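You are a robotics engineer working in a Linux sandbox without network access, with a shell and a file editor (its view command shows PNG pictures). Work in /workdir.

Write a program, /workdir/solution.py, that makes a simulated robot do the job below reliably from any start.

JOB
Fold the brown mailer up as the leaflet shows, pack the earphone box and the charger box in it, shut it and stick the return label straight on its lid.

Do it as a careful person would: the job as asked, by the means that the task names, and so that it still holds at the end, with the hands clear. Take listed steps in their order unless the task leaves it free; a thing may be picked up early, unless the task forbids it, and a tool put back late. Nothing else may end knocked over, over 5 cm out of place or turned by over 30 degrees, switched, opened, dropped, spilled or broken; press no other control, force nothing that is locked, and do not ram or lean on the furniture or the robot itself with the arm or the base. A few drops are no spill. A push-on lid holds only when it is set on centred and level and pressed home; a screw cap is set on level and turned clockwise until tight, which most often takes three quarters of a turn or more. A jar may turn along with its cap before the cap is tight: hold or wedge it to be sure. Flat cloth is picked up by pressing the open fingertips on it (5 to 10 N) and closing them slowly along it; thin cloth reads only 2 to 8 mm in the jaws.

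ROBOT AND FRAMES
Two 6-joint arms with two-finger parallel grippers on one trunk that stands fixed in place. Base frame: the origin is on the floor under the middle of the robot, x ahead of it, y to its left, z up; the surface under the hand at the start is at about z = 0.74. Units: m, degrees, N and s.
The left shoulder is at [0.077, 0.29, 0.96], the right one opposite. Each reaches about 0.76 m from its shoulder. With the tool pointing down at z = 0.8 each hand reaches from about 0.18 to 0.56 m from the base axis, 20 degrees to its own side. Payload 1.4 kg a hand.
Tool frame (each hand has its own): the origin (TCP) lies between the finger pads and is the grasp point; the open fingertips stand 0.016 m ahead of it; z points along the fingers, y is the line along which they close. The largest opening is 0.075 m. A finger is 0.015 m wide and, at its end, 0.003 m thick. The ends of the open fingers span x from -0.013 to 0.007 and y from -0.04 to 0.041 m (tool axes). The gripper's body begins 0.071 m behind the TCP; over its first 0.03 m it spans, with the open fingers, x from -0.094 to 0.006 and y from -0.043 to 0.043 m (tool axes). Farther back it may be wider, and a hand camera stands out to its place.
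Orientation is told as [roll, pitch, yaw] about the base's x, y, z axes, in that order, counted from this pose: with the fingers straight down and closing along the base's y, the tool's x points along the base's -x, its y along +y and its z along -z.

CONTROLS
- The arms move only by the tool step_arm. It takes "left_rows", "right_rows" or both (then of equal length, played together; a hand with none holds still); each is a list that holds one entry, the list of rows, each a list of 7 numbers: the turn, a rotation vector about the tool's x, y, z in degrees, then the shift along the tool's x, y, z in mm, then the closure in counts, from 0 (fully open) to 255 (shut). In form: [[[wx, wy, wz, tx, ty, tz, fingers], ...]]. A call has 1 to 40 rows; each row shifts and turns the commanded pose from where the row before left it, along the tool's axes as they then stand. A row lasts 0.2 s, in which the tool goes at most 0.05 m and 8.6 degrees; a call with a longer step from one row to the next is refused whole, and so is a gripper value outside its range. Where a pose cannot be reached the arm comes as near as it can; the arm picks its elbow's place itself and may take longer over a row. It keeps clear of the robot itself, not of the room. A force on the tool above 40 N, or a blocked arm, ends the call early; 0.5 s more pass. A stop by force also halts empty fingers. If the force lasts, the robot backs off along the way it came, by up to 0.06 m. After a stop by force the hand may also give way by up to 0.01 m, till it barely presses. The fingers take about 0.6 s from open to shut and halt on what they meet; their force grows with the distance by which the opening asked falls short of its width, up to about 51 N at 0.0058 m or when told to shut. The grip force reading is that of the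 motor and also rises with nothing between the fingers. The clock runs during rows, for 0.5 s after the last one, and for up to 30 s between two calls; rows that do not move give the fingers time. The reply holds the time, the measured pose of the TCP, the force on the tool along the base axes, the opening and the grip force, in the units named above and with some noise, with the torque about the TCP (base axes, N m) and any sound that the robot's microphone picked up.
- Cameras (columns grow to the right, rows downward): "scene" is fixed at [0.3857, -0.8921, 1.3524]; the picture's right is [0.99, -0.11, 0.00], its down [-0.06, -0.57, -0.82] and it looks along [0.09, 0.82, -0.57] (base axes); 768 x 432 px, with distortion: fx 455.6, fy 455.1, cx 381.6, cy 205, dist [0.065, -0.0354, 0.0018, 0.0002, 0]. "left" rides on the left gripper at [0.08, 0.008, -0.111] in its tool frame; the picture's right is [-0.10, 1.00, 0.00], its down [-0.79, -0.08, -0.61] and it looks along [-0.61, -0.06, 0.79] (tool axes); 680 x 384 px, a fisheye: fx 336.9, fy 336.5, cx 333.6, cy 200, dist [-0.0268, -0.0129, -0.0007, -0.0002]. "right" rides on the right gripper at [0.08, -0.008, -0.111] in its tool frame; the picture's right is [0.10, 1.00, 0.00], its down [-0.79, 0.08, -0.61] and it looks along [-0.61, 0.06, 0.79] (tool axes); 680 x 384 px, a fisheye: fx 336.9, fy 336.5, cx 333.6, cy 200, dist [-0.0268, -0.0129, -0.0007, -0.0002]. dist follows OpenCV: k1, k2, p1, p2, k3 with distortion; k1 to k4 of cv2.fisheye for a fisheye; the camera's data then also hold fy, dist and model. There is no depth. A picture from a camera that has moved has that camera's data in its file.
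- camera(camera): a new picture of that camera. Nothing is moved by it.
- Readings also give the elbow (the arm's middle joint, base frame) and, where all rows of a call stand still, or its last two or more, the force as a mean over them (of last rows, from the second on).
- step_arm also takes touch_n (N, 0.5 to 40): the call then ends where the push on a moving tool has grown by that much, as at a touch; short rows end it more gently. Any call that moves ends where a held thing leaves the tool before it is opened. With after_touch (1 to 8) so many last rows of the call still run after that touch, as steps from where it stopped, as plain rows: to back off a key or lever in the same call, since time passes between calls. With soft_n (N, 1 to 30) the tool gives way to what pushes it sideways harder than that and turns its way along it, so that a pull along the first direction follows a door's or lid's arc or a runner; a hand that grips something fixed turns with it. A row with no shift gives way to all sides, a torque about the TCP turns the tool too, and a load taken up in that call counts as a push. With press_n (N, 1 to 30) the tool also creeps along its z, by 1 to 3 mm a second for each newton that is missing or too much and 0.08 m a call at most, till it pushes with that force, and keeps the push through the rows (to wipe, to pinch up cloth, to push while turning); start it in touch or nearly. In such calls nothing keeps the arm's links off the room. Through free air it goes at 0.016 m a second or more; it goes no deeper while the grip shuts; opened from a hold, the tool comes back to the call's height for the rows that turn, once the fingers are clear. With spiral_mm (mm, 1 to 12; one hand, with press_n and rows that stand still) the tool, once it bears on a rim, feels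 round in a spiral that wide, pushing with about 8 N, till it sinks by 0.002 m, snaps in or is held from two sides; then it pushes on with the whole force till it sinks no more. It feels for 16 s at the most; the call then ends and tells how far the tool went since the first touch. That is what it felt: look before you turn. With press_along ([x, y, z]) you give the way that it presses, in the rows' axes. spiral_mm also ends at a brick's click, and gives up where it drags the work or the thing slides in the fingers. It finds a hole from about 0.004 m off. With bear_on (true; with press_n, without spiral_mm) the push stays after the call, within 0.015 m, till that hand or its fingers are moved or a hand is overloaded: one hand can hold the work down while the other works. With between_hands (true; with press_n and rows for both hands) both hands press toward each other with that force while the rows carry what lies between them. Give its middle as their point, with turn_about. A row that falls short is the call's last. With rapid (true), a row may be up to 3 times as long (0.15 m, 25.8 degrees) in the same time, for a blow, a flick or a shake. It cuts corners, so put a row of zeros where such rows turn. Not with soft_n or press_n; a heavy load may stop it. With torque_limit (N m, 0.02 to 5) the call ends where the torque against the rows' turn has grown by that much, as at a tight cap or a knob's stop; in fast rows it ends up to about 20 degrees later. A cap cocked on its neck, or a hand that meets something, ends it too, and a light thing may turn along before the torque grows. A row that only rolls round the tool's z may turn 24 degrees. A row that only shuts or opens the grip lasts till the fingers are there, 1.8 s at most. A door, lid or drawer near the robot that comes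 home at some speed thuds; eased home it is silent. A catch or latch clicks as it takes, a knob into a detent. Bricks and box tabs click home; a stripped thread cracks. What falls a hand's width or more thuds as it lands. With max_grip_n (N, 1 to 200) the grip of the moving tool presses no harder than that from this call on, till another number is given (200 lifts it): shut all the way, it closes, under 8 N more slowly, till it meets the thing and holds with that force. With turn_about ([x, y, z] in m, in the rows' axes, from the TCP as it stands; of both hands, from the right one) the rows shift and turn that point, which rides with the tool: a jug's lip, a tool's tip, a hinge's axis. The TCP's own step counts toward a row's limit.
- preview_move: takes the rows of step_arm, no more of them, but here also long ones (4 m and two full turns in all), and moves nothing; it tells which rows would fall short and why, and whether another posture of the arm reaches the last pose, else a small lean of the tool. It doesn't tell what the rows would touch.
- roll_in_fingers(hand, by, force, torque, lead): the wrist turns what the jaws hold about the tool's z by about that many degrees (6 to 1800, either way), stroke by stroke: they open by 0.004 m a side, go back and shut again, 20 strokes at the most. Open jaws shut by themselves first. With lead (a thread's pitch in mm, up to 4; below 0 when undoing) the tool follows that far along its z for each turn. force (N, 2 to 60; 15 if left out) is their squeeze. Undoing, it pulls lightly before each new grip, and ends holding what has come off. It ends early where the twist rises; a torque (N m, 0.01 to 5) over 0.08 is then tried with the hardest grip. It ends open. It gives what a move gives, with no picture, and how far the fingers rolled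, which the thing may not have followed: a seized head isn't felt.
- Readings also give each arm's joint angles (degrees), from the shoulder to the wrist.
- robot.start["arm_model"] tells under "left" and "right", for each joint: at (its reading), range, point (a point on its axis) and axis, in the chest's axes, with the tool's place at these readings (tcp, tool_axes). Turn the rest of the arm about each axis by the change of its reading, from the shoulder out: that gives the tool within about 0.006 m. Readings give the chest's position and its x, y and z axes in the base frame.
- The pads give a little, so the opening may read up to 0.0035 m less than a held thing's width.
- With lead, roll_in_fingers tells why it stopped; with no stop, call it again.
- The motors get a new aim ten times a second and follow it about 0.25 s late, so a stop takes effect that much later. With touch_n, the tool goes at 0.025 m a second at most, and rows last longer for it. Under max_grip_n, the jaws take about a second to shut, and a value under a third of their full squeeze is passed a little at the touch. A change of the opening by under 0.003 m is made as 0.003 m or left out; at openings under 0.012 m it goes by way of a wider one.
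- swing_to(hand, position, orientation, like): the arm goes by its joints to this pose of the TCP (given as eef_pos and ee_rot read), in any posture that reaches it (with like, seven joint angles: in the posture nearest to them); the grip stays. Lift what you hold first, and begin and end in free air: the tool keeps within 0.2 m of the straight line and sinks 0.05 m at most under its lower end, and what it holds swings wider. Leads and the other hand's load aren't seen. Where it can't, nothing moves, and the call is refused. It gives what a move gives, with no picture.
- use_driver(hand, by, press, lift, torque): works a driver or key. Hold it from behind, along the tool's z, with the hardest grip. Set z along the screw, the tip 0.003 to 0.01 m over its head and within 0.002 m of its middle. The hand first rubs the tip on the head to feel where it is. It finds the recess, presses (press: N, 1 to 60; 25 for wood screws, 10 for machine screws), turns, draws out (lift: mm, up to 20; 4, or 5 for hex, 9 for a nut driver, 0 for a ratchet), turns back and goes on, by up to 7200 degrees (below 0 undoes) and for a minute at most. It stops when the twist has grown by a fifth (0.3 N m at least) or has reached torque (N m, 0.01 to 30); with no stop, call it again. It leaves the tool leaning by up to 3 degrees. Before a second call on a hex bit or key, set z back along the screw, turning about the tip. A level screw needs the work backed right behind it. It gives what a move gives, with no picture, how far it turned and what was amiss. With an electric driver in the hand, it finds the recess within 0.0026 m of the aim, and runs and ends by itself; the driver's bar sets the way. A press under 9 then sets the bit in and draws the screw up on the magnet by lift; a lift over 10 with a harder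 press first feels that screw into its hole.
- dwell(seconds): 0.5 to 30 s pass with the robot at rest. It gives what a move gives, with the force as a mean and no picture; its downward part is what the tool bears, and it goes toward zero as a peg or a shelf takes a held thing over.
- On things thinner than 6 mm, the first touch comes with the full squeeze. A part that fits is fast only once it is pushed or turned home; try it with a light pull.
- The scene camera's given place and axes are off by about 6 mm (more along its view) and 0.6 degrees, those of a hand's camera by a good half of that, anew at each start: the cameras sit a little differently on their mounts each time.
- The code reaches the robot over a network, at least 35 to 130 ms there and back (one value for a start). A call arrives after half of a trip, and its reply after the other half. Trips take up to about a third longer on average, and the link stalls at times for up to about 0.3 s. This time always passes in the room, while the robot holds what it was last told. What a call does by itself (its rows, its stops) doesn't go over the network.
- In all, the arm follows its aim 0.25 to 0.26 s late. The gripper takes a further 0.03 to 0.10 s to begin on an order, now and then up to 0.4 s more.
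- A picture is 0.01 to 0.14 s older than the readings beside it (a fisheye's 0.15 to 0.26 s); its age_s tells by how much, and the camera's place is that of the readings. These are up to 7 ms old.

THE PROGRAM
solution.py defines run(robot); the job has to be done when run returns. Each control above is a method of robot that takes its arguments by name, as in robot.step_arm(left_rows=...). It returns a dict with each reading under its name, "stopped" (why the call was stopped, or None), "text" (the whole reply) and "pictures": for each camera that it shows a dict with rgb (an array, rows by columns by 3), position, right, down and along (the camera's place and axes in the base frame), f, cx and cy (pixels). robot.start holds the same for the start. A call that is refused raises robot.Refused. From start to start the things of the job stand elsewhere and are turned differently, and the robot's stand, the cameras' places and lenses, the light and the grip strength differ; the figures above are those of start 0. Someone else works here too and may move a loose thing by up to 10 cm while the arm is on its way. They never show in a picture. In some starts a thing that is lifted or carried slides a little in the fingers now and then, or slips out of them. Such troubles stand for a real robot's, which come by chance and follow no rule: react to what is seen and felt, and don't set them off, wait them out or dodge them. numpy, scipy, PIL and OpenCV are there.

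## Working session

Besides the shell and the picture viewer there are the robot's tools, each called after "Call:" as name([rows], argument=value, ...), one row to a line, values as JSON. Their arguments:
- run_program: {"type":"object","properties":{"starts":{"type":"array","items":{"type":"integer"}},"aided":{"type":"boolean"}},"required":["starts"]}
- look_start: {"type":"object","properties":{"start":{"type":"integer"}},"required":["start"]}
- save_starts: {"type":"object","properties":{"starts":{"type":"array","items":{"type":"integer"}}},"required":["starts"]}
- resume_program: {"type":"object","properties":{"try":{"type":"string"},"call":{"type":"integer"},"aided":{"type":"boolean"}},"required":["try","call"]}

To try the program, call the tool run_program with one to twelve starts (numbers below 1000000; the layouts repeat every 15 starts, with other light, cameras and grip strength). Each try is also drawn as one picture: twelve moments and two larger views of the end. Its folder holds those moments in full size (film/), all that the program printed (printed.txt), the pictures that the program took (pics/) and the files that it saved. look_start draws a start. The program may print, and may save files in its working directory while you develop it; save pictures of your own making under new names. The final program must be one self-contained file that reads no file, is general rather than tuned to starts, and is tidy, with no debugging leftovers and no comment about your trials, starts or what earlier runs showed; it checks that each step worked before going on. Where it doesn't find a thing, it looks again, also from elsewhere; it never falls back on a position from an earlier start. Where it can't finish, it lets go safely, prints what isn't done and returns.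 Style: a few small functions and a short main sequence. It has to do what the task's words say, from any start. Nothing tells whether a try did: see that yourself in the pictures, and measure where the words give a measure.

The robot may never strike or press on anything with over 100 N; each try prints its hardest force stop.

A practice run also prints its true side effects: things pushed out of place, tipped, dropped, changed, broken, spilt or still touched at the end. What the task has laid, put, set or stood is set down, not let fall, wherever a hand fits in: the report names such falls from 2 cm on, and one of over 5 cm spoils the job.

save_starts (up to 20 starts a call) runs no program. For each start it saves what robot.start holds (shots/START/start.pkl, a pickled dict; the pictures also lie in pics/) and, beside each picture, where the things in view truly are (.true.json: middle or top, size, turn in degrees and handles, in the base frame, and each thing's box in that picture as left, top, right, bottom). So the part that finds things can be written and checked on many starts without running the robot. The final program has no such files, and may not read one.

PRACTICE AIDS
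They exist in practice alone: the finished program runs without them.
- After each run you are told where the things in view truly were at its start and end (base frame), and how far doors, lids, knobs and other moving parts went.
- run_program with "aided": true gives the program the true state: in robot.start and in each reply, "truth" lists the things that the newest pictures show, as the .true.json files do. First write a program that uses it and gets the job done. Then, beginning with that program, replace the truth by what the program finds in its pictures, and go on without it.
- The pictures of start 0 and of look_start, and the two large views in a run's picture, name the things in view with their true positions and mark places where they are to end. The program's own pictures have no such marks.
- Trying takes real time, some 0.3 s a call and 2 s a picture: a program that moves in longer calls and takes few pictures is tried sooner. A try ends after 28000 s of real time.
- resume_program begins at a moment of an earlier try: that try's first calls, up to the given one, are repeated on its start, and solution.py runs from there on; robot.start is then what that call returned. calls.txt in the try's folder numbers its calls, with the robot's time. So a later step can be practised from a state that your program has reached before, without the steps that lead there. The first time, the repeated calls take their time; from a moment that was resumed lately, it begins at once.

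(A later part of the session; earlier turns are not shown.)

```bash
cd /workdir && cat job.py plan.py main.py dev.py
```

```text
import contextlib
import re
from see import *

# ---------------------------------------------------------------- moving and looking
FAST = dict(speed=45, spin=8)
WIDE = dict(slide=(20, 5), reaches=(40, 30, 20, 12, 8, 5, 4, 4))
FREE = np.zeros(6)


class Hand(Arm):
    """An arm that works at the mailer. In the places given to it, +X is the mailer's side that is its own.

    A waypoint is a pose of the tool with the force and torque that it is to push with there."""

    def __init__(self, start, side):
        super().__init__(start, side)
        self.flip = np.diag([-self.sign, 1, 1.])
        self.box, self.shift = np.eye(4), np.zeros(3)

    def at(self, x, y, z, yaw=0, pitch=0, lean=0, finger=0, push=(0, 0, 0), twist=(0, 0, 0), roll=0, box=None):
        """A waypoint: a fingertip at (x, y, z) mm, the wrist pitched toward the camera and leaning outward."""
        R = rx(roll) @ rz(yaw) @ ry(lean) @ rx(pitch) @ NATURAL
        p = (np.array([x, y, z]) - R @ (6.5, -finger, 16)) * MM
        torque = np.cross(R @ (6.5, -finger, 0) * MM, push) + twist
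        box = self.box if box is None else box
        M, B = pose(self.flip @ R @ np.diag([1, -self.sign, 1]), self.flip @ p), box[:3, :3] @ self.flip
        return box @ M, np.r_[B @ push, -self.sign * B @ torque]

    def over(self, place, z, push=(0, 0, 0), pitch=0):
        """A waypoint z mm over a place on the table, with the tool tilted as far as the reach asks."""
        x, y = place[:2] - self.points[0, :2]
        pitch = max(pitch, np.interp(np.hypot(x, y), [.3, .45, .66], [0, 15, 45]))
        box = on_table(*place[:2], np.degrees(np.arctan2(y, x)) - 90)
        return self.at(0, 0, z, pitch=pitch, push=self.flip @ box[:3, :3].T @ push, box=box)

    def tip(self, finger=0, M=None):
        M = self.now if M is None else M
        return self.flip @ apply(inv(self.box) @ M, (.0065, self.sign * finger * MM, .016)) / MM

    def route(self, waypoints, speed, spin):
        steps, (A, a) = [], (self.goal, self.push)
        for B, b in waypoints:
            count = int(np.ceil(max(np.linalg.norm(B[:3, 3] - A[:3, 3]) / MM / speed, np.linalg.norm(b - a) / 4,
                                    np.degrees(np.linalg.norm(turn_of(B @ inv(A)))) / spin, 1)))
            steps += [(blend(A, B, t), a + (b - a) * t) for t in np.arange(1, count + 1) / count]
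            A, a = B, b
        return steps

    def home(self, aside=.33):
        aside = max(aside, self.sign * self.box[1, 3] + .28)
        return pose(ry(-10) @ DOWN, (.31, self.sign * aside, .97)), FREE

    def stay(self):
        return self.goal, self.push

    def lifted(self, z):
        """The waypoint straight over the present one, with the fingertips at least z mm high."""
        return raised(self.stay(), max(0, z - self.tip()[2]))

    def shifted(self, x, y, z):
        return pose(p=self.box[:3, :3] @ self.flip @ (x, y, z) * MM) @ self.goal, FREE


def on_table(x, y, yaw):
    return pose(rz(yaw), (x, y, TABLE))


def raised(waypoint, by):
    return pose(p=(0, 0, by * MM)) @ waypoint[0], FREE


def counts(opening):
    return int(round(SHUT * (1 - min(opening, 75) / 75)))


def arc(angle):
    """The unit vectors along and across a panel that is folded by this angle: (outward, up) each."""
    c, s = np.cos(np.radians(angle)), np.sin(np.radians(angle))
    return np.array([c, s]), np.array([-s, c])


def require(condition, trouble):
    if not condition:
        raise Failed(trouble)


class Job:
    """The robot, and what it knows of the table and of the mailer's pose and creases."""

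    def __init__(self, robot):
        self.robot, self.site = robot, Site()
        self.hands = self.left, self.right = Hand(robot.start, 'left'), Hand(robot.start, 'right')
        self.white = {name: table_colour(picture) for name, picture in robot.start['pictures'].items()}
        self.box, self.angles, self.done, self.heard, self.stops = np.eye(4), {}, set(), '', []
        self.carried = self.landing = self.closing = self.grasp = None
        self.again = False

    def call(self, name, **arguments):
        reply = getattr(self.robot, name)(**arguments)
        self.reply = reply  #dev
        self.heard += ''.join(re.findall('heard: .*', reply['text']))
        for hand in self.hands:
            hand.read(reply)
        return reply

    def move(self, paths, speed=30, spin=5., give=GIVE, **options):
        """Takes each hand along its waypoints, together."""
        steps = {hand: hand.route(waypoints, speed, spin) for hand, waypoints in paths.items()}
        count, done = max(map(len, steps.values())), 0
        for hand in paths:
            hand.give = give
        while done < count:
            rows, belongs, aims, before = {hand: [] for hand in steps}, [], [], [dict(vars(hand)) for hand in self.hands]
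            try:
                while done < count and len(belongs) < 34:
                    moves = {hand: hand.advance(*path[min(done, len(path) - 1)]) for hand, path in steps.items()}
                    self.worst = max(self.worst, *(hand.shortfall for hand in steps))  #dev
                    require(all(hand.shortfall < .04 for hand in steps), 'a place is out of reach')
                    parts = 1 + int(max(max(np.linalg.norm(S[:3, 3]) / .048, np.linalg.norm(turn_of(S)) / .145) for S in moves.values()))
                    belongs += [done] * parts
                    aims += [{hand: hand.aim for hand in steps}] * parts
                    done += 1
                    for hand, S in moves.items():
                        rows[hand] += hand.rows(S, parts)
                reply = self.call('step_arm', **{hand.side + '_rows': [r] for hand, r in rows.items()}, **options)
            except (Failed, self.robot.Refused) as refusal:
                for hand, state in zip(self.hands, before):
                    vars(hand).update(state)
                raise Failed(str(refusal)) from None
            if reply['stopped']:
                for hand in self.hands:
                    steps.setdefault(hand, [hand.stay()])
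                    hand.take_up()
                    hand.unsure = True
                if 'left the tool' not in reply['text']:
                    self.stops += [hand.now for hand in paths]
                    raise Stopped('a move was stopped')
                done = belongs[int(re.search(r'stopped in row (\d+)', reply['text'])[1]) - 1] if 'stopped in row' in reply['text'] else done - 1
            elif short := re.search(r'row (\d+): .*?short by ([\d.]+)', reply['text']):
                for hand, aim in aims[int(short[1]) - 1].items():
                    hand.aim, hand.unsure = aim, True
                    if hand.side + ' hand out of reach' in reply['text']:
                        hand.guess_aim()
                if float(short[2]) > .015 and not any(hand.push.any() for hand in steps):
                    self.stops += [hand.now for hand in paths]
                    raise Failed('a place is out of reach')
                done = belongs[int(short[1]) - 1] + 1

    def go(self, hand, *waypoints, grip=None, **options):
        if grip is not None:
            hand.grip = grip
        self.move({hand: waypoints}, **options)

    def insist(self, hand, waypoints, holder=None, **options):
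        """Goes from waypoint to waypoint; the arms stiffen by as much as they are off their places."""
        if holder:
            holder.extra, holder.wanted = holder.extra + holder.wanted - holder.q, holder.q
        for waypoint in waypoints:
            self.move({hand: [waypoint], **({holder: [holder.stay()]} if holder else {})}, **options)
            for h in filter(None, (hand, holder)):
                h.extra = np.clip(h.extra + .7 * (h.wanted - h.q), -EFFORT, EFFORT)

    def relax(self):
        self.left.extra, self.right.extra = np.zeros((2, 6))

    def swing(self, hand, q):
        """Takes the arm through free air to these joint angles; its commanded pose is then known anew."""
        M = hand.fk(q)
        self.call('swing_to', hand=hand.side, position=M[:3, 3].tolist(), like=np.insert(np.degrees(q), 2, 0).tolist(),
                  orientation=Rotation.from_matrix(M[:3, :3] @ DOWN).as_euler('xyz', degrees=True).tolist())
        hand.take_up()
        hand.aim, hand.wanted, hand.unsure = M, q, False

    def picture(self, name):
        """A new picture, in colours relative to the table's, with the camera's pose."""
        picture, hand = self.robot.camera(camera=name)['pictures'][name], getattr(self, name, None)
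        rgb, camera = picture['rgb'] / self.white[name], camera_pose(picture)
        if hand:
            camera = hand.now @ hand.mount
            rgb[hidden(picture, hand)] = np.nan
        return {**picture, 'raw': picture['rgb'], 'rgb': rgb, 'pose': camera}

    def view(self, hand):
        """A picture from a hand that has come to rest."""
        for _ in range(4):
            before = hand.reading
            self.go(hand, hand.stay())
            if np.linalg.norm((hand.reading - before)[:3, 3]) < 1.5 * MM:
                break
        if not hand.push.any() and not hand.extra.any() and (hand.unsure or np.linalg.norm((hand.now - hand.goal)[:3, 3]) > 9 * MM):
            self.tell(hand, 'DESYNC')  #dev
            with contextlib.suppress(self.robot.Refused):
                self.swing(hand, hand.wanted)
        return self.picture(hand.side)

    def place(self, box):
        """Takes the mailer to lie there, and carries over what each hand had found of its own error."""
        for hand in self.hands:
            hand.box = box @ inv(self.box) @ hand.box
        self.box = box

    def look(self, hand, loose=None, slide=(2, 1), reaches=(16, 10, 6, 4, 4)):
        """Finds the mailer anew, as this hand has to reach for it, and measures the loose creases.

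        Each loose crease comes with the degrees that it may be off, or with the angles about which it may stand."""
        picture, loose = self.view(hand), loose or {}
        choices = {name: angles for name, angles in loose.items() if isinstance(angles, tuple)}
        loose = {**loose, **dict.fromkeys(choices, 8)}

        def fit(box, angles):
            return (box, *track(picture, inv(box) @ picture['pose'], angles, loose, (3, .8), slide, reaches))

        def better(*fits):
            return max(fits, key=lambda f: f[4] * f[5])

        best = fit(self.box, {**self.angles, **{name: angles[0] for name, angles in choices.items()}})
        for name, angles in choices.items():
            best = better(best, *[fit(self.box, {**best[3], name: angle}) for angle in angles[1:]])
        if best[5] < .45 and slide == WIDE['slide']:
            other = fit(find_mailer(picture, best[3], self.box)[1], best[3])
            other = better(other, fit(other[0] @ other[2], best[3]))
            self.note('second guess', best[4:], other[4:], other[0][:2, 3] / MM, heading(other[0]))  #dev
            best = other if other[4] * other[5] > 1.7 * best[4] * best[5] and other[5] > .52 else best
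        box, seen, slid, angles, count, share = best
        self.fit = count, share  #dev
        if count < 40 or share < .28:
            return False
        self.place(box @ slid)
        R, tip = self.box[:3, :3], apply(hand.now, (0, 0, .016))
        hand.box = pose(R, tip - R @ apply(seen @ inv(picture['pose']), tip))
        self.angles = angles
        return True

    def watch(self, hand, loose):
        """Measures the loose creases while the other hand is at work, and leaves the mailer's pose as that hand knows it."""
        known = self.box, self.left.box, self.right.box
        seen = self.look(hand, loose, **WIDE)
        self.box, self.left.box, self.right.box = known
        return seen

    def sight(self, hand, *waypoints, loose=None, grip=None):
        """Goes to a place near the mailer and finds the mailer from there; follows it if it has moved."""
        self.go(hand, *waypoints, grip=grip, speed=38, spin=7)
        for _ in range(3):
            local = inv(hand.box) @ hand.goal
            if not self.look(hand, loose, **WIDE):
                raise Lost('the mailer is not to be seen')
            if np.linalg.norm((hand.box @ local - hand.goal)[:3, 3]) < 18 * MM:
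                return
            self.go(hand, (hand.box @ local, FREE))

    def find_anew(self):
        """Looks for the mailer all over the table, with every camera."""
        pictures = [self.picture(name) for name in ('scene', 'left', 'right')]
        score, box = max((find_mailer(picture, self.angles, self.box, 60) for picture in pictures), key=lambda found: found[0])
        self.note('anew %.2f' % score, box[:2, 3] / MM, round(heading(box)), self.where())  #dev
        if score > .35:
            self.place(box)

    def outline(self):
        """Points on the mailer's edges as it is now folded, in its own frame."""
        return carry(self.angles, OWNER, RIM)[::2]
from job import *

# ---------------------------------------------------------------- getting to know the table
SIGHTS = [(70, -20, 170, 0, 20, 10), (150, 0, 110, 0, 0, 35), (130, 130, 120, 0, 25, 30), (110, 60, 110, 90, 0, 0), (10, -10, 110, -20, 25, 0),
          (90, 40, 170, 90, 60, 0), (130, 20, 110, 0, 10, -20), (50, -30, 110, 90, 20, 25), (120, 0, 130, 45, 10, 0),
          (90, -30, 110, -35, 30, 25), (130, 0, 120, 70, 40, 0), (40, 0, 120, 20, 35, 20), (180, -20, 110, -10, 5, 0)]
OVERVIEWS = [('right', 250, 400, 210, 0, 15), ('right', 330, 380, 220, 90, 10), ('left', 300, 380, 230, 90, 10), ('left', 120, 400, 200, 0, 15),
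             ('left', 0, 460, 190, -25, 30), ('left', 200, 480, 190, 0, 25), ('left', 120, 290, 230, 0, 0), ('left', 220, 300, 180, 60, 0)]
EDGES = {'near': (180, (.08, .33), [0]), 'left': (90, (.2, .55), [0]), 'right': (-90, (.22, .55), [0]), 'leaflet': (0, (.1, .45), range(-21, 22, 3))}
SURE = {'earphone box': .6, 'charger box': .55, 'label': .48}


def fit_arms(job, sightings):
    """Fits the arms' joint offsets, their cameras' mounts and the blank's place to the sightings."""
    mounts = [pose(p=hand.shift) @ hand.given_mount for hand in job.hands]

    def miss(x):
        box, out = nudge(job.box, (x[24], x[25], 0, 0, 0, x[26])), []
        for hand, q, seen in sightings:
            i = job.hands.index(hand)
            E = inv(box @ seen) @ hand.fk(q + x[12 * i:12 * i + 6]) @ nudge(mounts[i], x[12 * i + 6:12 * i + 12])
            out += [*(apply(E, (0, 0, .15)) - (0, 0, .15)) / MM, *np.degrees(turn_of(E)) * 3]
        return np.r_[out, x / np.r_[([.04] * 6 + [.0005] * 3 + [.005] * 3) * 2, .01, .01, .02]]

    fit = least_squares(miss, np.r_[job.left.offset, FREE, job.right.offset, np.zeros(9)], loss='soft_l1', f_scale=2, x_scale=.01, ftol=1e-3)
    for i, hand in enumerate(job.hands):
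        hand.offset, hand.mount = fit.x[12 * i:12 * i + 6], nudge(mounts[i], fit.x[12 * i + 6:12 * i + 12])
    job.place(nudge(job.box, (fit.x[24], fit.x[25], 0, 0, 0, fit.x[26])))
    return np.abs(fit.fun[:-27].reshape(-1, 6)).max(1)
< truncated lines 293-551 >
...st(job, name, waypoint[0][None, None], hand_points(75), 20)[0] < HARD:
            travel(job, waypoint, grip=OPEN)
            score, place = find(job.view(hand), name)
            if score > SURE[name] + .08:
                job.site.things[name] = place
                return
    raise Failed(f'the {name} is not to be seen')


def take_box(job, hand, name, grasp):
    """Picks a small box up; False if it is not where it was thought to be or is not held."""
    things, width = job.site.things, BOXES[name][0]
    travel(job, *[on_box(hand, things[name], grasp, z) for z in (110, 45)], name=name, grip=OPEN)
    for _ in range(3):
        moved = find_again(job, hand, name)
        if moved is None:
            search(job, name)
        if moved is None or moved > 30 or moved > 8 and grasp_cost(job, name, things[name][None], grasp)[0] > 1.5 * HARD:
            return False
        if moved < 5 and hand.tip()[2] < 36:
            break
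        job.go(hand, on_box(hand, things[name], grasp, 30))
    job.go(hand, *[on_box(hand, things[name], grasp, z) for z in (28, 28, 8, 3, 3)], grip=counts(width + 16), speed=15)
    job.go(hand, *[hand.stay()] * 3, grip=SHUT, max_grip_n=25)
    job.tell(hand, 'gripped')  #dev
    if abs(hand.opening / MM - width) < 5:
        job.carried = name, things[name], grasp
        return True
    job.go(hand, hand.stay(), raised(hand.stay(), 100), grip=OPEN)
    return False


def set_down(job, hand, name, at, floor=0):
    """Lowers a small box by the waypoints at(z, down), lets it go and rises."""
    job.go(hand, *[at(floor + z, down) for z, down in ((22, 0), (9, 0), (3, 1), (3, 3))], speed=18)
    held, job.carried = abs(hand.opening / MM - BOXES[name][0]) < 6, None
    job.tell(hand, 'set down')  #dev
    job.go(hand, *[at(floor + 3, 0)] * 2, grip=counts(BOXES[name][0] + 7), max_grip_n=200)
    job.go(hand, at(floor + 28, 0), at(110, 0), speed=18)
    return held


def drag(job, name):
    """Drags a small box by a fingertip on its top to where it can be gripped."""
    def at(place, grasp, z, push=(0, 0, 0)):
        return hand.at(0, grasp[2], BOXES[name][2] + z, *grasp[:2], box=place)[0], np.r_[push, 0, 0, 0]

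    def touch_cost(places, grasp):
        return hand_cost(job, name, places[:, None] @ np.array([at(np.eye(4), grasp, z)[0] for z in (0, 45, 90)]), hand_points(0), 12)

    hand, things = job.left, job.site.things
    grasp = min([(yaw, pitch, y) for yaw in range(0, 360, 30) for pitch in (0, 20, 38) for y in (0, -22, 22)],
                key=lambda grasp: touch_cost(things[name][None], grasp)[0] + abs(grasp[2]))
    shifts = np.array([pose(p=(x, y, 0)) for x in np.arange(-.12, .13, .02) for y in np.arange(-.12, .13, .02)])
    places, halfway = shifts @ things[name], (shifts + np.eye(4)) / 2 @ things[name]
    cost = np.min([grasp_cost(job, name, places, other) for other in GRASPS], 0) + np.linalg.norm(shifts[:, :2, 3], axis=1) / MM
    cost += sum(share * (place_cost(job, name, P, np.zeros((0, 3))) + touch_cost(P, grasp)) for share, P in ((1, places), (.25, halfway)))
    shift = shifts[cost.argmin()]
    job.note('drag', name, grasp, shift[:2, 3] / MM, 'cost %.0f %.0f' % (touch_cost(things[name][None], grasp)[0] ** .5, cost.min() ** .5))  #dev
    travel(job, at(things[name], grasp, 90), at(things[name], grasp, 60), name=name, grip=OPEN, max_grip_n=200)
    if (find_again(job, hand, name) or 0) < 25:
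        start, end, down = things[name], shift @ things[name], np.array([0, 0, -1.])
        job.go(hand, *[at(start, grasp, z, f * down) for z, f in ((60, 0), (40, 0), (22, 0), (10, 0), (0, 1), (0, 5))], grip=SHUT, speed=18)
        job.go(hand, at(end, grasp, 0, 2.5 * unit(shift[:3, 3] + 1e-9) + 5 * down), at(end, grasp, 0, 5 * down), at(end, grasp, 0), speed=12)
        things[name] = end
        job.go(hand, at(end, grasp, 30))
        job.go(hand, at(end, grasp, 80), grip=OPEN)
        find_again(job, hand, name)


def park(job, name, avoid, mailer=None):
    """Sets a small box down clear of these points, where the left hand can take it up for packing."""
    hand, things = job.left, job.site.things
    for _ in range(5):
        taking = {grasp: grasp_cost(job, name, things[name][None], grasp)[0] for grasp in GRASPS}
        if min(taking.values()) > HARD:
            drag(job, name)
            continue
        places = np.array([on_table(x, y, yaw) for x in np.arange(.22, .62, .02) for y in np.arange(-.1, .36, .02) for yaw in range(-170, -9, 20)])
        cost = place_cost(job, name, places, avoid) + np.linalg.norm((places - things[name])[:, :3, 3], axis=1) / MM / 10
        places, cost = places[np.argsort(cost)[:400]], np.sort(cost)[:400]
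        packing = np.min([grasp_cost(job, name, places @ pose(rz(yaw)), PACKING, mailer) for yaw in (0, 180)], 0)
        cost += (packing if job.angles else np.minimum(packing, 400)) + lack(places[:, :1, 3] / MM, 270) / 20
        places, cost = np.r_[places, places @ pose(rz(180))], np.r_[cost, cost]
        cost += 1e4 * (places[:, :2, 0] @ things[name][:2, 0] < -.3)
        totals = {grasp: cost + grasp_cost(job, name, places, grasp) + taking[grasp] + abs(grasp[1] - 12) / 5 for grasp in GRASPS if taking[grasp] <= HARD}
        grasp = min(totals, key=lambda grasp: totals[grasp].min())
        target = places[totals[grasp].argmin()]
        job.note('park', name, grasp, target[:2, 3] / MM, round(heading(target)), 'cost %.0f' % totals[grasp].min() ** .5)  #dev
        if take_box(job, hand, name, grasp):
            job.go(hand, on_box(hand, things[name], grasp, 15))
            travel(job, on_box(hand, target, grasp, 95), speed=30)
            things[name] = target
            if set_down(job, hand, name, lambda z, down: on_box(hand, target, grasp, z, down)):
                return
            search(job, name)
    raise Failed(f'the {name} could not be moved')
from ops import *

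# ---------------------------------------------------------------- the job
STEPS = [('find the blank', calibrate), ('find the other things', survey), ('lay the blank out', lay_out),
         ('crease the back wall', pry, 'back'), ('crease the front wall', pry, 'front'),
         ('stand the front wall up', fold_front), ('stand the back wall up', fold_back),
         ('turn the right ears in', fold_ears, 'right'), ('turn the left ears in', fold_ears, 'left'),
         ('fold the left side', fold_left_side), ('fold the right side', fold_right_side), ('bring the mailer round', bring_round),
         ('pack the earphone box', pack, 'earphone box'), ('pack the charger box', pack, 'charger box'),
         ('fold the flap', fold_flap), ('fold the wings', fold_wings), ('shut the lid', shut_lid),
         ('take the label', take_label), ('stick the label on', stick_label), ('smooth the label', smooth_label)]


def retreat(job):
    """Sets down what is carried, lets go, and draws the hands back the way their fingers point."""
    job.relax()
    with contextlib.suppress(Failed):
        if job.landing:
            job.go(*job.landing, speed=15)
        if job.carried and job.left.opening > .03:
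            hand, (name, place, grasp) = job.left, job.carried
            travel(job, on_box(hand, place, grasp, 100), speed=30)
            set_down(job, hand, name, lambda z, down: on_box(hand, place, grasp, z, down))
    job.carried = job.landing = None
    for hand in job.hands:
        with contextlib.suppress(Failed):
            here = hand.now
            job.go(hand, (here, FREE))
            job.go(hand, (here, FREE), (here, FREE), grip=counts(hand.opening / MM + 14), max_grip_n=200)
            job.go(hand, raised((here @ pose(p=(0, 0, -.07)), FREE), 25), speed=15)
            job.go(hand, hand.lifted(170), hand.home(), grip=OPEN)


def attempt(job, step, *arguments):
    """Does a step, and begins it anew from a safe place if it fails; gives the last trouble, or None."""
    for job.again in (False, True, True)[:job.tries]:  #dev
        try:
            step(job, *arguments)
            return None
        except (Failed, ValueError, cv2.error) as failure:
            trouble = str(failure)
            job.failed(trouble)  #dev
            retreat(job)
            if isinstance(failure, Lost):
                job.find_anew()
    return trouble


def run(robot):
    job = Job(robot)
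    for number, (what, *step) in enumerate(STEPS):
        trouble = attempt(job, *step)
        if trouble:
            print(f'Stopped, as {trouble}. Not done:', ', '.join(what for what, *_ in STEPS[number:]))
            return
# development helpers (never part of the final program)
import pickle, os, time, glob, sys, traceback
from main import *
import main
def fmt(): np.set_printoptions(precision=1, suppress=True, linewidth=250)
def things(r): return {t['name']: t for t in r.get('truth', [])}
NAMES={'front wall':'front','back wall':'back','lid':'lid','tuck flap':'flap'}
def short(n):
    n=n.replace('brown mailer ','')
    return NAMES.get(n) or n.replace(' wall top',' top').replace(' wall','').replace('lid wing','wing')
def brief(n): return n.replace('right ','R').replace('left ','L').replace(' ear','e')
LOG=[None]
def log(*a):
    if LOG[0]: return print(*a)
    with open('log.txt','a') as f: print(*a,file=f)
class Dev(Job):
    stops=[]; calls=0; last=0; true={}; truth={}; pic=None; worst=0; tries=3; aided=True; fit=(0,0)
    def call(s, name, **kw):
        s.calls += 1; r = Job.call(s,name,**kw)
        odd = [l[:200] for l in r['text'].split('\n') if not l.startswith(('left_', 'right_', 'chest', 't:','stops so far')) and 'joints allow a turn' not in l and l.strip()]
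        if odd: log('  NOTE', s.calls, r['t'], odd)
        s.last=s.calls
        with open('trace.txt','a') as f:
            for h in s.hands:
                if h.side+'_rows' in kw or kw.get('hand')==h.side: print(s.calls,r['t'],name[:4],sys._getframe(2).f_code.co_name if sys._getframe(2).f_code.co_name!='go' else sys._getframe(3).f_code.co_name,h.side[0],'tip',h.tip(),'goal',h.tip(0,h.goal),'F',h.flip@h.box[:3,:3].T@h.force,'op %.1f'%(h.opening*1000),'q',np.degrees(h.q).round(),file=f)
        return r
    def picture(s,name):
        robot=s.robot
        class Tap:
            def camera(**kw):
                s.calls+=1; r=robot.camera(**kw); s.truth=things(r); s.true={**s.true,**{short(n):t['now'] for n,t in s.truth.items() if 'now' in t}}; return r
        s.robot=Tap
        try: s.pic=Job.picture(s,name)
        finally: s.robot=robot
        p={k:v for k,v in s.pic.items() if k not in('rgb','raw')}; h=getattr(s,name,None)
        pickle.dump(dict(p,t=s.reply['t'],white=s.white[name],name=name,truth=s.truth,box=s.box,hbox=h and h.box,angles=dict(s.angles),opening=h and h.opening,mount=h and h.mount,jpg=cv2.imencode('.jpg',s.pic['raw'][...,::-1],[1,95])[1]),open('shot_%04d.pkl'%s.calls,'wb'))
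        return s.pic
    def move(s,paths,**kw):
        s.worst=0
        try: Job.move(s,paths,**kw)
        finally:
            if s.worst>.002: log('  IK SHORT',s.calls,round(s.worst*1000,1),[(h.side[0],np.degrees(h.wanted).round()) for h in paths])
    def dump(s,tag):
        robot,pic,r=s.robot,s.pic,s.reply; s.robot=s.pic=s.reply=None
        try:
            for f in ('/workdir/state/%s.pkl' % key(r),'state_%04d.pkl'%s.calls): pickle.dump(s, open(f, 'wb'))
        finally: s.robot,s.pic,s.reply=robot,pic,r
        log('==',tag,'resume at',s.last,'t',r['t'])
    def failed(s,trouble):
        log('!! FAILED',s.calls,trouble,[f.name+':%d'%f.lineno for f in traceback.extract_tb(sys.exc_info()[2])][1:])
        s.ang('failed',('scene','left','right')); s.dump('failure')
    def note(s,*a): log(' ',s.calls,*a)
    def where(s):
        m=s.truth.get('brown mailer') or s.truth.get('brown mailer inside')
        return 'true %s %s'%(np.array(m['centre'][:2])*1000,m['yaw']) if m else ''
    def whereis(s,name):
        t=s.truth.get('return label' if name=='label' else name)
        return 'is %s yaw %s tilt %s z %s'%(np.array(t['centre'])*1000,t['yaw'],t.get('tilt'),t.get('foot_top_z')) if t else ''
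    def look(s,hand,loose=None,**kw):
        old=hand.tip(); ok=Job.look(s,hand,loose,**kw)
        log('look',s.calls,hand.side[0],'' if ok else 'BAD',s.fit[0],'%.2f'%s.fit[1],'d',hand.tip()-old,'box',(s.box[:2,3]*1000).round(),'%.0f'%heading(s.box),s.where(),' '.join('%s %.0f(%s)'%(brief(k),s.angles.get(k,0),'%.0f'%s.true.get(k,-99) if k in map(short,s.truth) else '?') for k in loose or {}))
        import tt; cv2.imwrite('look_%04d.jpg'%s.calls,tt.draw(s.pic,inv(hand.box)@hand.now@hand.mount,s.angles))
        return ok
    def tell(s, hand, tag='', finger=0):
        log('%-8s' % tag, s.calls, hand.side[0], 'tip', hand.tip(finger), 'goal', hand.tip(finger,hand.goal), 'F', hand.flip@hand.box[:3, :3].T @ hand.force, 'op %.1f' % (hand.opening * 1000))
    def ang(s, tag='', cams=('scene',)):
        if not s.aided: return
        T = {}
        for c in cams: s.picture(c); T.update(s.truth)
        m = T.get('brown mailer', {}); fresh={short(n) for n in T}
        old=getattr(s,'shown',{}); at=(m.get('centre'), m.get('yaw'), m.get('tilt')); log('  ANG', tag, s.calls, at if at!=old.get('at') and m else '', ' '.join('%s=%.0f' % (brief(n), a) for n, a in sorted(s.true.items()) if n in fresh and abs(a-old.get(n,0)) > 1.5)); s.shown={**old,'at':at,**{n:a for n,a in s.true.items() if n in fresh and abs(a-old.get(n,0))>1.5}}
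        s.truth=T
        return T
def key(r): return '%.1f_%.4f_%.4f' % (r['t'], r['left_eef_pos'][0], r['right_eef_pos'][1])
def begin(robot,cls=Dev):
    fmt(); cv2.setNumThreads(1)
    if robot.start['t'] == 0: s=cls(robot); s.reply=robot.start
    else:
        me = np.array(key(robot.start).split('_'), float)
        f = min(glob.glob('/workdir/state/*.pkl'), key=lambda f: np.abs((np.array(f.split('/')[-1][:-4].split('_'), float) - me) * [.001, 1, 1]).sum())
        log('resume', f, me); s = pickle.load(open(f, 'rb')); s.robot = robot; s.left.read(robot.start); s.right.read(robot.start); s.reply=robot.start; s.calls=s.last
    s.aided='truth' in robot.start
    return s
def steps(s,last=None,tries=3):
    s.tries=tries
    for what,*step in STEPS:
        if what not in s.done:
            t0=time.process_time()
            try: trouble=attempt(s,*step)
            except Exception: log(traceback.format_exc()); print('crash in',what); return
            if trouble: log('GAVE UP',what,trouble); print('gave up:',what,trouble); return
            s.done.add(what); s.dump('DONE %s (cpu %.0f)'%(what,time.process_time()-t0))
        if what==last: return
    log('ALL DONE')
def shot(f):
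    p=pickle.load(open(f,'rb')); p['raw']=cv2.imdecode(p['jpg'],1)[...,::-1].copy(); p['rgb']=p['raw']/p['white']
    if p['mount'] is not None:
        class A: opening=p['opening']; mount=p['mount']
        p['rgb'][hidden(p,A)]=np.nan
    return p
def on_level(picture, camera, pixels, z):
    v = rays(picture, camera, pixels)
    return camera[:3, 3] + v * ((z - camera[2, 3]) / v[:, 2:])
```

```bash
cd /workdir && sed -n 1,330p ops.py
```

```text
from plan import *

# ---------------------------------------------------------------- front wall, back wall and ears
HOLDS = {'left': (205, 35, 26), 'right': (150, 30, 14)}
PRIES = {'back': ((111, 120.5), 1, 64, 26, 8, 3.1), 'front': ((45, -123), -1, 66.5, 21, 3.5, 3.8)}
EARS = {'front': ((-55, 75, 28, -16), (-25, 75, 28, -22), (-6, 75, 28, -26), (20, 75, 35, -24), (50, 75, 44, -16),
                  (80, 60, 44, 16), (105, 60, 44, 18), (130, 60, 42, 24), (158, 60, 35, 24)),
        'back': ((-40, -20, 4, 45), (-10, -20, -10, 48), (20, -30, -10, 48), (50, -40, -8, 42),
                 (80, -45, -5, 40), (105, -45, 0, 40), (130, -45, 6, 40), (176, -45, 8, 40))}


def on_side(hand, z, force=0):
    """The waypoint of both open fingertips on the blank's flat side."""
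    x, pitch, _ = HOLDS[hand.side]
    return hand.at(x, 0, z, 90, pitch, push=(0, 0, -force))


def hold(job, hand):
    """Presses the blank to the table, unless the hand does so already."""
    if not hand.push.any():
        may_tip = job.again and job.angles.get('back', 0) < 50
        job.sight(hand, on_side(hand, 90), loose={'base': (0, 18), 'back': (0, 18)} if may_tip else None, grip=OPEN)
        lowering = (25, 0), (14, 0), (9, 0), (5, 0), (3, 1), (3, 2), (3, 4), (3, HOLDS[hand.side][2])
        job.go(hand, *[on_side(hand, z, force) for z, force in lowering], speed=20, give=.135)
        job.angles['back'] = job.angles.get('back', 0) + job.angles.pop('base', 0)


def let_go(job, hand, rise=70):
    job.go(hand, hand.shifted(0, 0, 0), hand.shifted(0, 0, rise))


def prying(hand, wall, z=0, angle=0, down=0, twist=0, beyond=None):
    """The waypoint of a hand with one fingertip in a wall's crease and the other at its cut edge, or wide open and some mm beyond it."""
    edge, side, width, *_ = PRIES[wall]
    way, span = np.array([0, side, 0]), width if beyond is None else 75
    return hand.at(*((*edge, 3 + z) - way * (span - (beyond or 0))), yaw=90, lean=-side * angle, finger=-side * span / 2,
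                   push=(0, 0, -down), twist=np.cross(way, (0, 0, twist)))


def grip_wall(job, wall, beyond):
    """Stands the fingers astride a flat wall, shares the push between them and grips; gives the hand's dip and its push."""
    def at(z=0, **how):
        return prying(hand, wall, z, -dip, **how)

    hand, (_, side, width, press, _, dip) = job.right, PRIES[wall]
    job.sight(hand, at(105, beyond=beyond), at(45, beyond=beyond), grip=OPEN)
    job.go(hand, at(12, beyond=beyond))
    job.look(hand, reaches=(8, 5, 4, 4))
    while press > 13 and hand.room(hand.bent(*at(down=press, twist=-.2))) < -4:
        press -= 2
    job.go(hand, *[at(z, down=f, twist=t, beyond=beyond) for z, f, t in ((8, 0, 0), (5, 0, 0), (2, 0, 0), (0, 2, -.07), (0, 4, -.2))])
    job.go(hand, *[at(down=4, twist=-.2)] * 2, grip=counts(width), max_grip_n=200)
    for _ in range(4):
        job.go(hand, *[at(down=press, twist=-.2)] * 2)
        on_edge = side * hand.box[:3, 0] @ hand.torque / (press * width * MM / 2) + .4
        job.note('dip %.1f on edge %.2f' % (dip, on_edge - .4), press, hand.tip(side * width / 2), hand.tip(-side * width / 2), hand.box[:3, :3].T @ hand.force)  #dev
        if abs(on_edge) < .35:
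            break
        dip -= .4 * on_edge
    job.go(hand, hand.stay(), hand.stay(), grip=SHUT, max_grip_n=min(12, .6 * press))
    job.tell(hand, 'edge', side * hand.opening * 500)  #dev
    return dip, press


def is_up(job, wall):
    job.sight(job.right, job.right.at(130, 0, 110, 70, 20), loose={wall: (16, 2, 45, 80) if job.again else (16, 2)})
    return job.angles[wall] > 9


def pry(job, wall):
    """Grips a flat wall between its crease and its edge and tips the hand over, till the wall stays clear of the table."""
    def at(z=0, angle=0, **how):
        return prying(hand, wall, z, angle - dip, **how)

    hand, (_, _, width, _, beyond, _) = job.right, PRIES[wall]
    hold(job, job.left)
    if job.again and is_up(job, wall):
        return
    for _ in range(3):
        dip, press = grip_wall(job, wall, beyond)
        short, light = width - hand.opening / MM, min(press, 18)
        if short > 7:
            beyond += 2.5 if short > 14 else -2.5
            job.go(hand, at(), at(), at(40), grip=OPEN)
            continue
        job.go(hand, *[at(0, a, down=np.interp(a, [10, 35], [press, light]), twist=.33 * min(1, a / 15)) for a in range(5, 51, 5)], spin=6)
        job.tell(hand, 'top', PRIES[wall][1] * hand.opening * 500)  #dev
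        job.go(hand, *[at(0, a, down=light, twist=.33 * (a - 28) / 25) for a in range(48, 27, -5)], spin=6)
        job.go(hand, at(0, 28, down=9), grip=counts(width + 5))
        job.go(hand, at(0, 28), at(60, 23))
        if is_up(job, wall):
            return
    raise Failed(f'the {wall} wall does not come up')


def on_wall(hand, wall, angle, load=0., out=0., down=0, pitch=16):
    """The waypoint of a finger that hooks a wall (the back wall by a wing, first with this pitch) and pushes it over the base."""
    u, n = arc(angle)
    if wall == 'back':
        way, rim, r = 1, 164, np.interp(angle, [90, 110, 130], [144, 105, 57])
        slope, bite = 90 + np.interp(angle, [25, 90, 120], [pitch, pitch / 2 - 8, 0]), 2 + pitch / 13
        x, turned = np.interp(angle, [90, 115], [90, 45]), dict(pitch=slope - 90, lean=np.interp(angle, [60, 120, 140], [28, 38, 25]))
    else:
        way, rim, r, slope, bite = -1, 67, np.interp(angle, [15, 40, 85, 110, 140], [54, 50, 50, 57, 59.5]), 90, 4
        x, turned = -20, dict(yaw=90, pitch=15, finger=-37.5)
    y, z = (56.5, 1.5) + rim * u - (rim - r) * arc(max(angle, slope))[0] - np.interp(angle, [40, 90], [0, 2]) * n + (out, 0)
    force = load * .26 / (r * MM) * n - np.interp(angle, [45, 90], [bite, 0]) * u * (out == 0) - (.2 * down, down)
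    return hand.at(x, way * y, z, push=(0, way * force[0], force[1]), **turned)


def fold_wall(job, wall, gap, force, pitch=16):
    """Pushes a wall far over the base, so that it stands about upright when it has sprung back."""
    def at(angle, load=0., **how):
        return on_wall(hand, wall, angle, load, pitch=pitch, **how)

    hand, first, last, rest = job.right, job.angles[wall], 146, 81
    job.go(hand, raised(at(first, out=gap), 35), at(first, out=gap), at(first, out=gap / 2), at(first), at(first), speed=25, max_grip_n=200)
    job.tell(hand, 'bite', -37.5 * (hand.grip == OPEN))  #dev
    sweep = [at(a, min(1, (a - first) / (14 + .6 * first))) for a in np.arange(first + 4, last, 6)]
    job.go(hand, *sweep, at(last, 1), *[at(last, 1, down=10)] * 2, speed=20)
    level = hand.tip()[2]
    job.note('level %.0f' % level)  #dev
    require(level > (24 if wall == 'back' else 15), f'the {wall} wall has slipped off the finger')
    with contextlib.suppress(Stopped):
        for down in range(13, force + 1, 3):
            sunk = level - hand.tip()[2] - .3 * (down - 13)
            require(sunk < 12, f'the finger has slid down the {wall} wall')
            job.go(hand, *[at(last + np.clip(sunk, 0, 9) + 3, 1, down=down)] * 2)
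    job.tell(hand, 'over %d %.1f' % (down, sunk), -37.5 * (hand.grip == OPEN)); job.ang('', ('left',))  #dev
    job.go(hand, *[at(a, min(1, (a - rest) / 20), out=.1) for a in np.linspace(last, rest, 8)], at(rest, out=12), raised(at(rest, out=12), 60), speed=25)
    job.angles.update({wall: rest, **{f'{side} {wall} ear': -30 if wall == 'front' else -8 for side in HOLDS}})


def fold_front(job):
    hand = job.right
    pry(job, 'front') if job.again else hold(job, job.left)
    job.sight(hand, hand.at(40, -90, 110, 90, 15), loose={'front': 4}, grip=OPEN)
    fold_wall(job, 'front', 7, 31)
    job.sight(hand, hand.at(120, -20, 130, 70, 20), loose={'front': (81, 55, 25), 'right front ear': 15, 'left front ear': 15})
    require(job.angles['front'] > 68, 'the front wall does not stand')


def back_stands(job):
    hand = job.right
    job.sight(hand, hand.at(230, 0, 150, 65, 30), hand.at(190, 0, 100, 75, 30), loose={'back': (78, 60, 44, 28, 12), 'lid': 3, 'front': 4})
    return job.angles['back'] > 62


def fold_back(job):
    def hook(pitch):
        return on_wall(hand, 'back', job.angles['back'], out=10, pitch=pitch)

    hand = job.right
    hold(job, job.left)
    if job.again and back_stands(job):
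        return
    if job.again and job.angles['back'] < 20:
        pry(job, 'back')
    if job.angles['back'] < 25:
        job.sight(hand, hand.at(120, 50, 130), hand.at(150, 160, 100, 0, 25, 20), loose={'back': 4}, grip=SHUT)
    else:
        job.go(hand, hand.at(230, 0, 150, 65, 30), hand.at(220, 80, 200, 0, 18, 20), grip=SHUT)
    pitch = next((pitch for pitch in (16, 21, 26, 31) if hand.room(raised(hook(pitch), 45)[0]) > 10), 36)
    job.note('hook pitch', pitch)  #dev
    job.go(hand, raised(hook(pitch), 45), max_grip_n=200)
    if job.angles['back'] < 25:
        job.look(hand, {'back': 4})
    fold_wall(job, 'back', 10, 13, pitch)
    job.go(hand, hand.at(220, 80, 185, 0, 18, 20), speed=38, spin=7)
    require(back_stands(job), 'the back wall does not stand')


def on_ear(hand, end, angle, force=0., out=0, up=0):
    """The waypoint of a fingertip that pushes an ear low down, where its wall is hardly loaded."""
    way, table, (u, n) = (1 if end == 'back' else -1), np.array(EARS[end]), arc(angle)
    x, y = 38 * u - 5 * n
    turned = [np.interp(angle, table[:, 0], column) for column in table.T[1:]]
    return hand.at(90 + x + out, way * (58.5 - y), np.interp(angle, [20, 60], [14, 10]) + up, *turned, push=(force * n[0], -way * force * n[1], 0))


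def ears_are_in(job, hand, ears):
    """Whether the mailer's outline fits about as well with these ears turned in as with any of them left out."""
    def fit(*angles):
        *_, count, share = track(picture, inv(job.box) @ picture['pose'], {**job.angles, **dict(zip(ears, angles))}, loose, (3, .8), **WIDE)
        return count * share

    picture, loose = job.view(hand), dict.fromkeys([*EARS, *ears], 8)
    job.note('ears in', [round(fit(*a)) for a in ((85, 82), (-30, 82), (85, -8), (-30, -8))])  #dev
    return 1.35 * fit(85, 82) > max(fit(-30, 82), fit(85, -8), fit(-30, -8))


def fold_ears(job, side):
    """Sweeps both ears of a side far in, while the other hand holds the blank."""
    hand, holder = job.hands if side == 'left' else job.hands[::-1]
    if side == 'right':
        shift_for(job, ear_work(job), BEARING, 16)
    hold(job, holder)
    if hand.push.any():
        let_go(job, hand)
    job.sight(hand, hand.at(190, 0, 100, 75, 30), loose={'back': 6, 'front': 4})
    for end in ('back', 'front'):
        def at(angle, force=0., **how):
            return on_ear(hand, end, angle, force, **how)

        first, last, aside = EARS[end][0][0], EARS[end][-1][0], 40 * (end == 'back')
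        approach = at(first, out=10 + aside, up=100 - aside), at(first, out=aside, up=40 - aside / 4), at(first)
        job.go(hand, *approach, grip=SHUT, speed=35, spin=7, max_grip_n=200)
        job.go(hand, *[at(a, np.interp(a, [-15, 15], [0, 2])) for a in np.linspace(first, last, 16)], at(last, 2), spin=6)
        job.ang('ear', (hand.side,))  #dev
        easing = [at(a, np.interp(a, [90, 158], [0, 1.8])) for a in np.linspace(last - 18, 80, 5)]
        job.go(hand, *easing, at(80, out=20, up=10), at(80, out=50, up=70), spin=7)
        job.angles[f'{side} {end} ear'] = 84
    ears = [f'{side} {end} ear' for end in EARS]
    job.sight(hand, hand.at(190, 0, 120, 75, 30), loose={'back': (68, 52), 'front': 6, **dict.fromkeys(ears, 8)})
    job.ang('ears', (hand.side,))  #dev
    require(ears_are_in(job, hand, ears), f'the {side} ears do not stay in')


# ---------------------------------------------------------------- side walls
BESIDE = (250, -6, 105, 0, 35, 45)
ROLLING = ((55, 64, 30, 2.5), (54, 64, 15, 2.5), (50, 58, 4, 2.5), (42, 50, 0, 2.5), (30, 42, 0, 2), (20, 36, 0, 1), (20, 26, 0, 0), (20, 16, 0, -1))


def on_front(hand, wall=90, up=0, down=0):
    """The waypoint of a pinch on the front wall from above."""
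    box = hand.box @ pose(p=(0, 0, up * MM)) @ hinged(rx(90 - wall), (0, -56.5, 1.5))
    return hand.at(50, -56.5, 36, 90, 30, push=(0, 0, -down), box=box)


def square_front(job):
    """Pinches the front wall and sets it upright."""
    hand = job.right
    job.sight(hand, on_front(hand, 85, up=70), loose={'back': 8, 'front': 8}, grip=counts(44))
    wall = job.angles['front']
    job.go(hand, on_front(hand, wall, up=40), on_front(hand, wall), on_front(hand, wall), max_grip_n=200)
    job.go(hand, *[hand.stay()] * 4, grip=SHUT)
    job.go(hand, on_front(hand, wall, down=4), *[on_front(hand, 93, down=6)] * 2, on_front(hand))
    job.go(hand, on_front(hand), on_front(hand), on_front(hand, up=80), grip=counts(44))
    job.angles['front'] = 89


def on_lid(hand, wall=90, out=0, down=0, upright=False):
    """The waypoint of a pinch on the lid from the side."""
    y, z = (56.5, 1.5) + 134 * arc(wall)[0]
    return hand.at(77 + out, y, z + .3 * out, 90, 52, push=(0, 0, -down), roll=0 if upright else wall - 90)


def take_lid(job, hand):
    """Pinches the lid and stands the back wall up by it."""
    job.sight(hand, hand.at(190, 10, 160, 72, 42), on_lid(hand, job.angles['back'], 75, upright=True), loose={'back': 8, 'front': 4}, grip=OPEN)
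    wall = job.angles['back']
    job.go(hand, *[on_lid(hand, wall + 3, out, upright=True) for out in (65, 0)], max_grip_n=200)
    job.go(hand, *[on_lid(hand, a) for a in np.linspace((wall + 84) / 2, 84, 5)], grip=SHUT)
    job.tell(hand, 'pinch')  #dev
    require(hand.opening > MM, 'the lid is not held')
    job.angles['back'] = 84


def rising(hand, outer, bend, load=0., out=0, opening=0):
    """The waypoint of a finger that pushes on the inner wall, for these angles of the side's creases."""
    u, n = arc(outer + bend)
    x, z = (93.3, 1.5) + 70.4 * arc(outer)[0] + 67 * u - 22 * arc(max(outer + bend, 56))[0] - 1.5 * n + (out, 0)
    return hand.at(x, -6, z + out / 8, 0, 35, 45 - .7 * out, -3 - opening / 2, (load * n[0], 0, load * n[1]))


def astride(hand, z, opening, lean=0, inward=0., down=0., out=0):
    """The waypoint of a hand whose outer fingertip lies on the upright side wall."""
    return hand.at(95 + out, -6, z, 0, 35, lean, opening / 2, (-inward, 0, -down))


def tilted(hand, waypoint, tilt, up):
    """The waypoint of a hand that holds the mailer, tilted about the hand's own side and lifted."""
    lifted = pose(p=(0, 0, up * MM)) @ hinged(ry(-hand.sign * tilt), (-hand.sign * 95, 0, 0))
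    return hand.box @ lifted @ inv(hand.box) @ waypoint[0], FREE


def raise_side(job, hand, holder, pressed):
    """Lifts the mailer, to a better spot if need be, sets its side down on a finger and pushes that side upright."""
    job.sight(hand, hand.at(*BESIDE), loose={'back': 4, hand.side + ' outer': (0, 45) if job.again else 2}, grip=SHUT)
    spot, gain = best_pose(job, side_work(job, hand), job.outline(), BEARING[:4], job.box, BOXES)
    aside = spot @ inv(job.box) if gain > 7 else np.eye(4)
    held, pressed = (aside @ holder.goal, FREE), (aside @ pressed[0], pressed[1])
    job.place(aside @ job.box)
    job.landing = holder, held
    job.move({hand: [hand.at(*BESIDE), rising(hand, 9, 11, out=35)], holder: [tilted(holder, held, 4, 52)]}, speed=15, spin=3, max_grip_n=200)
    job.ang('tilt', (hand.side,))  #dev
    job.go(hand, rising(hand, 9, 11, out=10), *[rising(hand, 9, 11)] * 2)
    job.move({hand: [rising(hand, 9, 11, f) for f in (0, 0, .5, 1, 1.5)], holder: [tilted(holder, held, t, 13 * t) for t in (3, 2, 1, 0)] + [pressed]})
    job.landing = None
    job.go(hand, *[rising(hand, a, 18, 2.2) for a in (15, 24, 33, 42)], speed=20)
    job.tell(hand, 'half', -3); job.ang('', (hand.side,))  #dev
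    job.go(hand, *[rising(hand, a, 18, f, opening=width) for a, f, width in (
        (46, 2.3, 25), (50, 2.3, 50), (55, 2.4, 64), (64, 2.4, 64), (73, 2.4, 64), (82, 2.4, 64), (90, 2.4, 64))], speed=20, grip=counts(64))
    job.go(hand, rising(hand, 91, 32, 3, opening=64), rising(hand, 91, 45, 3, opening=64), astride(hand, 55, 64, 45, 3, 1), speed=14)
    job.tell(hand, 'span', 32); job.ang('', (hand.side,))  #dev


def raise_rolled_side(job, hand, holder, pressed):
    """Pushes a side upright whose inner wall has been rolled over before."""
    job.go(holder, pressed)
    job.sight(hand, astride(hand, 130, 75, 45, out=70), loose={hand.side + ' outer': (50, 88)}, grip=OPEN)
    pushing = [astride(hand, z, 75, 60, inward, out=out) for z, out, inward in ((80, 65, 0), (38, 60, 0), (38, 25, 1), (45, 3, 3))]
    job.go(hand, *pushing, speed=15, max_grip_n=200)
    job.go(hand, astride(hand, 55, 64, 45, 3, 1), grip=counts(64))


def latch_side(job, hand):
    """Rolls the inner wall over the ears, squeezes the two layers together and drags the tabs down into their slots."""
    names = [f'{hand.side} {name}' for name in ('outer', 'top', 'inner', 'front ear', 'back ear')]
    job.heard, stood = '', job.angles.get(names[0], 0) > 84
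    for z, opening, lean, down in ROLLING:
        job.go(hand, *[astride(hand, z, opening, lean, 1.5 * (z > 25), down)] * 2, grip=counts(opening))
        if opening in (50, 26): job.tell(hand, 'astride', opening / 2); job.ang('', (hand.side,))  #dev
    job.go(hand, *[astride(hand, 22, 9, down=-1)] * 3, grip=SHUT, max_grip_n=200)
    job.tell(hand, 'squeeze', 5); job.ang('', (hand.side,))  #dev
    require(hand.opening > .0065, f'the {hand.side} side has not rolled over')
    job.angles.update(zip(names, (50, 50, 80, 88, 88)))
    job.go(hand, *[astride(hand, 22, 9)] * 3, max_grip_n=9)
    for down in (11.5, 15, 18.5, 22, 24):
        if job.heard.count('click') < 2:
            with contextlib.suppress(Stopped):
                job.go(hand, astride(hand, 20, 9, down=down), give=.17)
            job.tell(hand, 'press', 5); job.ang('', (hand.side,))  #dev
    job.go(hand, astride(hand, 20, 9))
    require(stood or job.heard.count('click') > 1, f'the {hand.side} tabs have not clicked home')
    job.angles.update(zip(names, (90, 81, 99, 90, 90)))


def grip_side(job, hand):
    """Grips a finished side wall, unless the hand does so already."""
```

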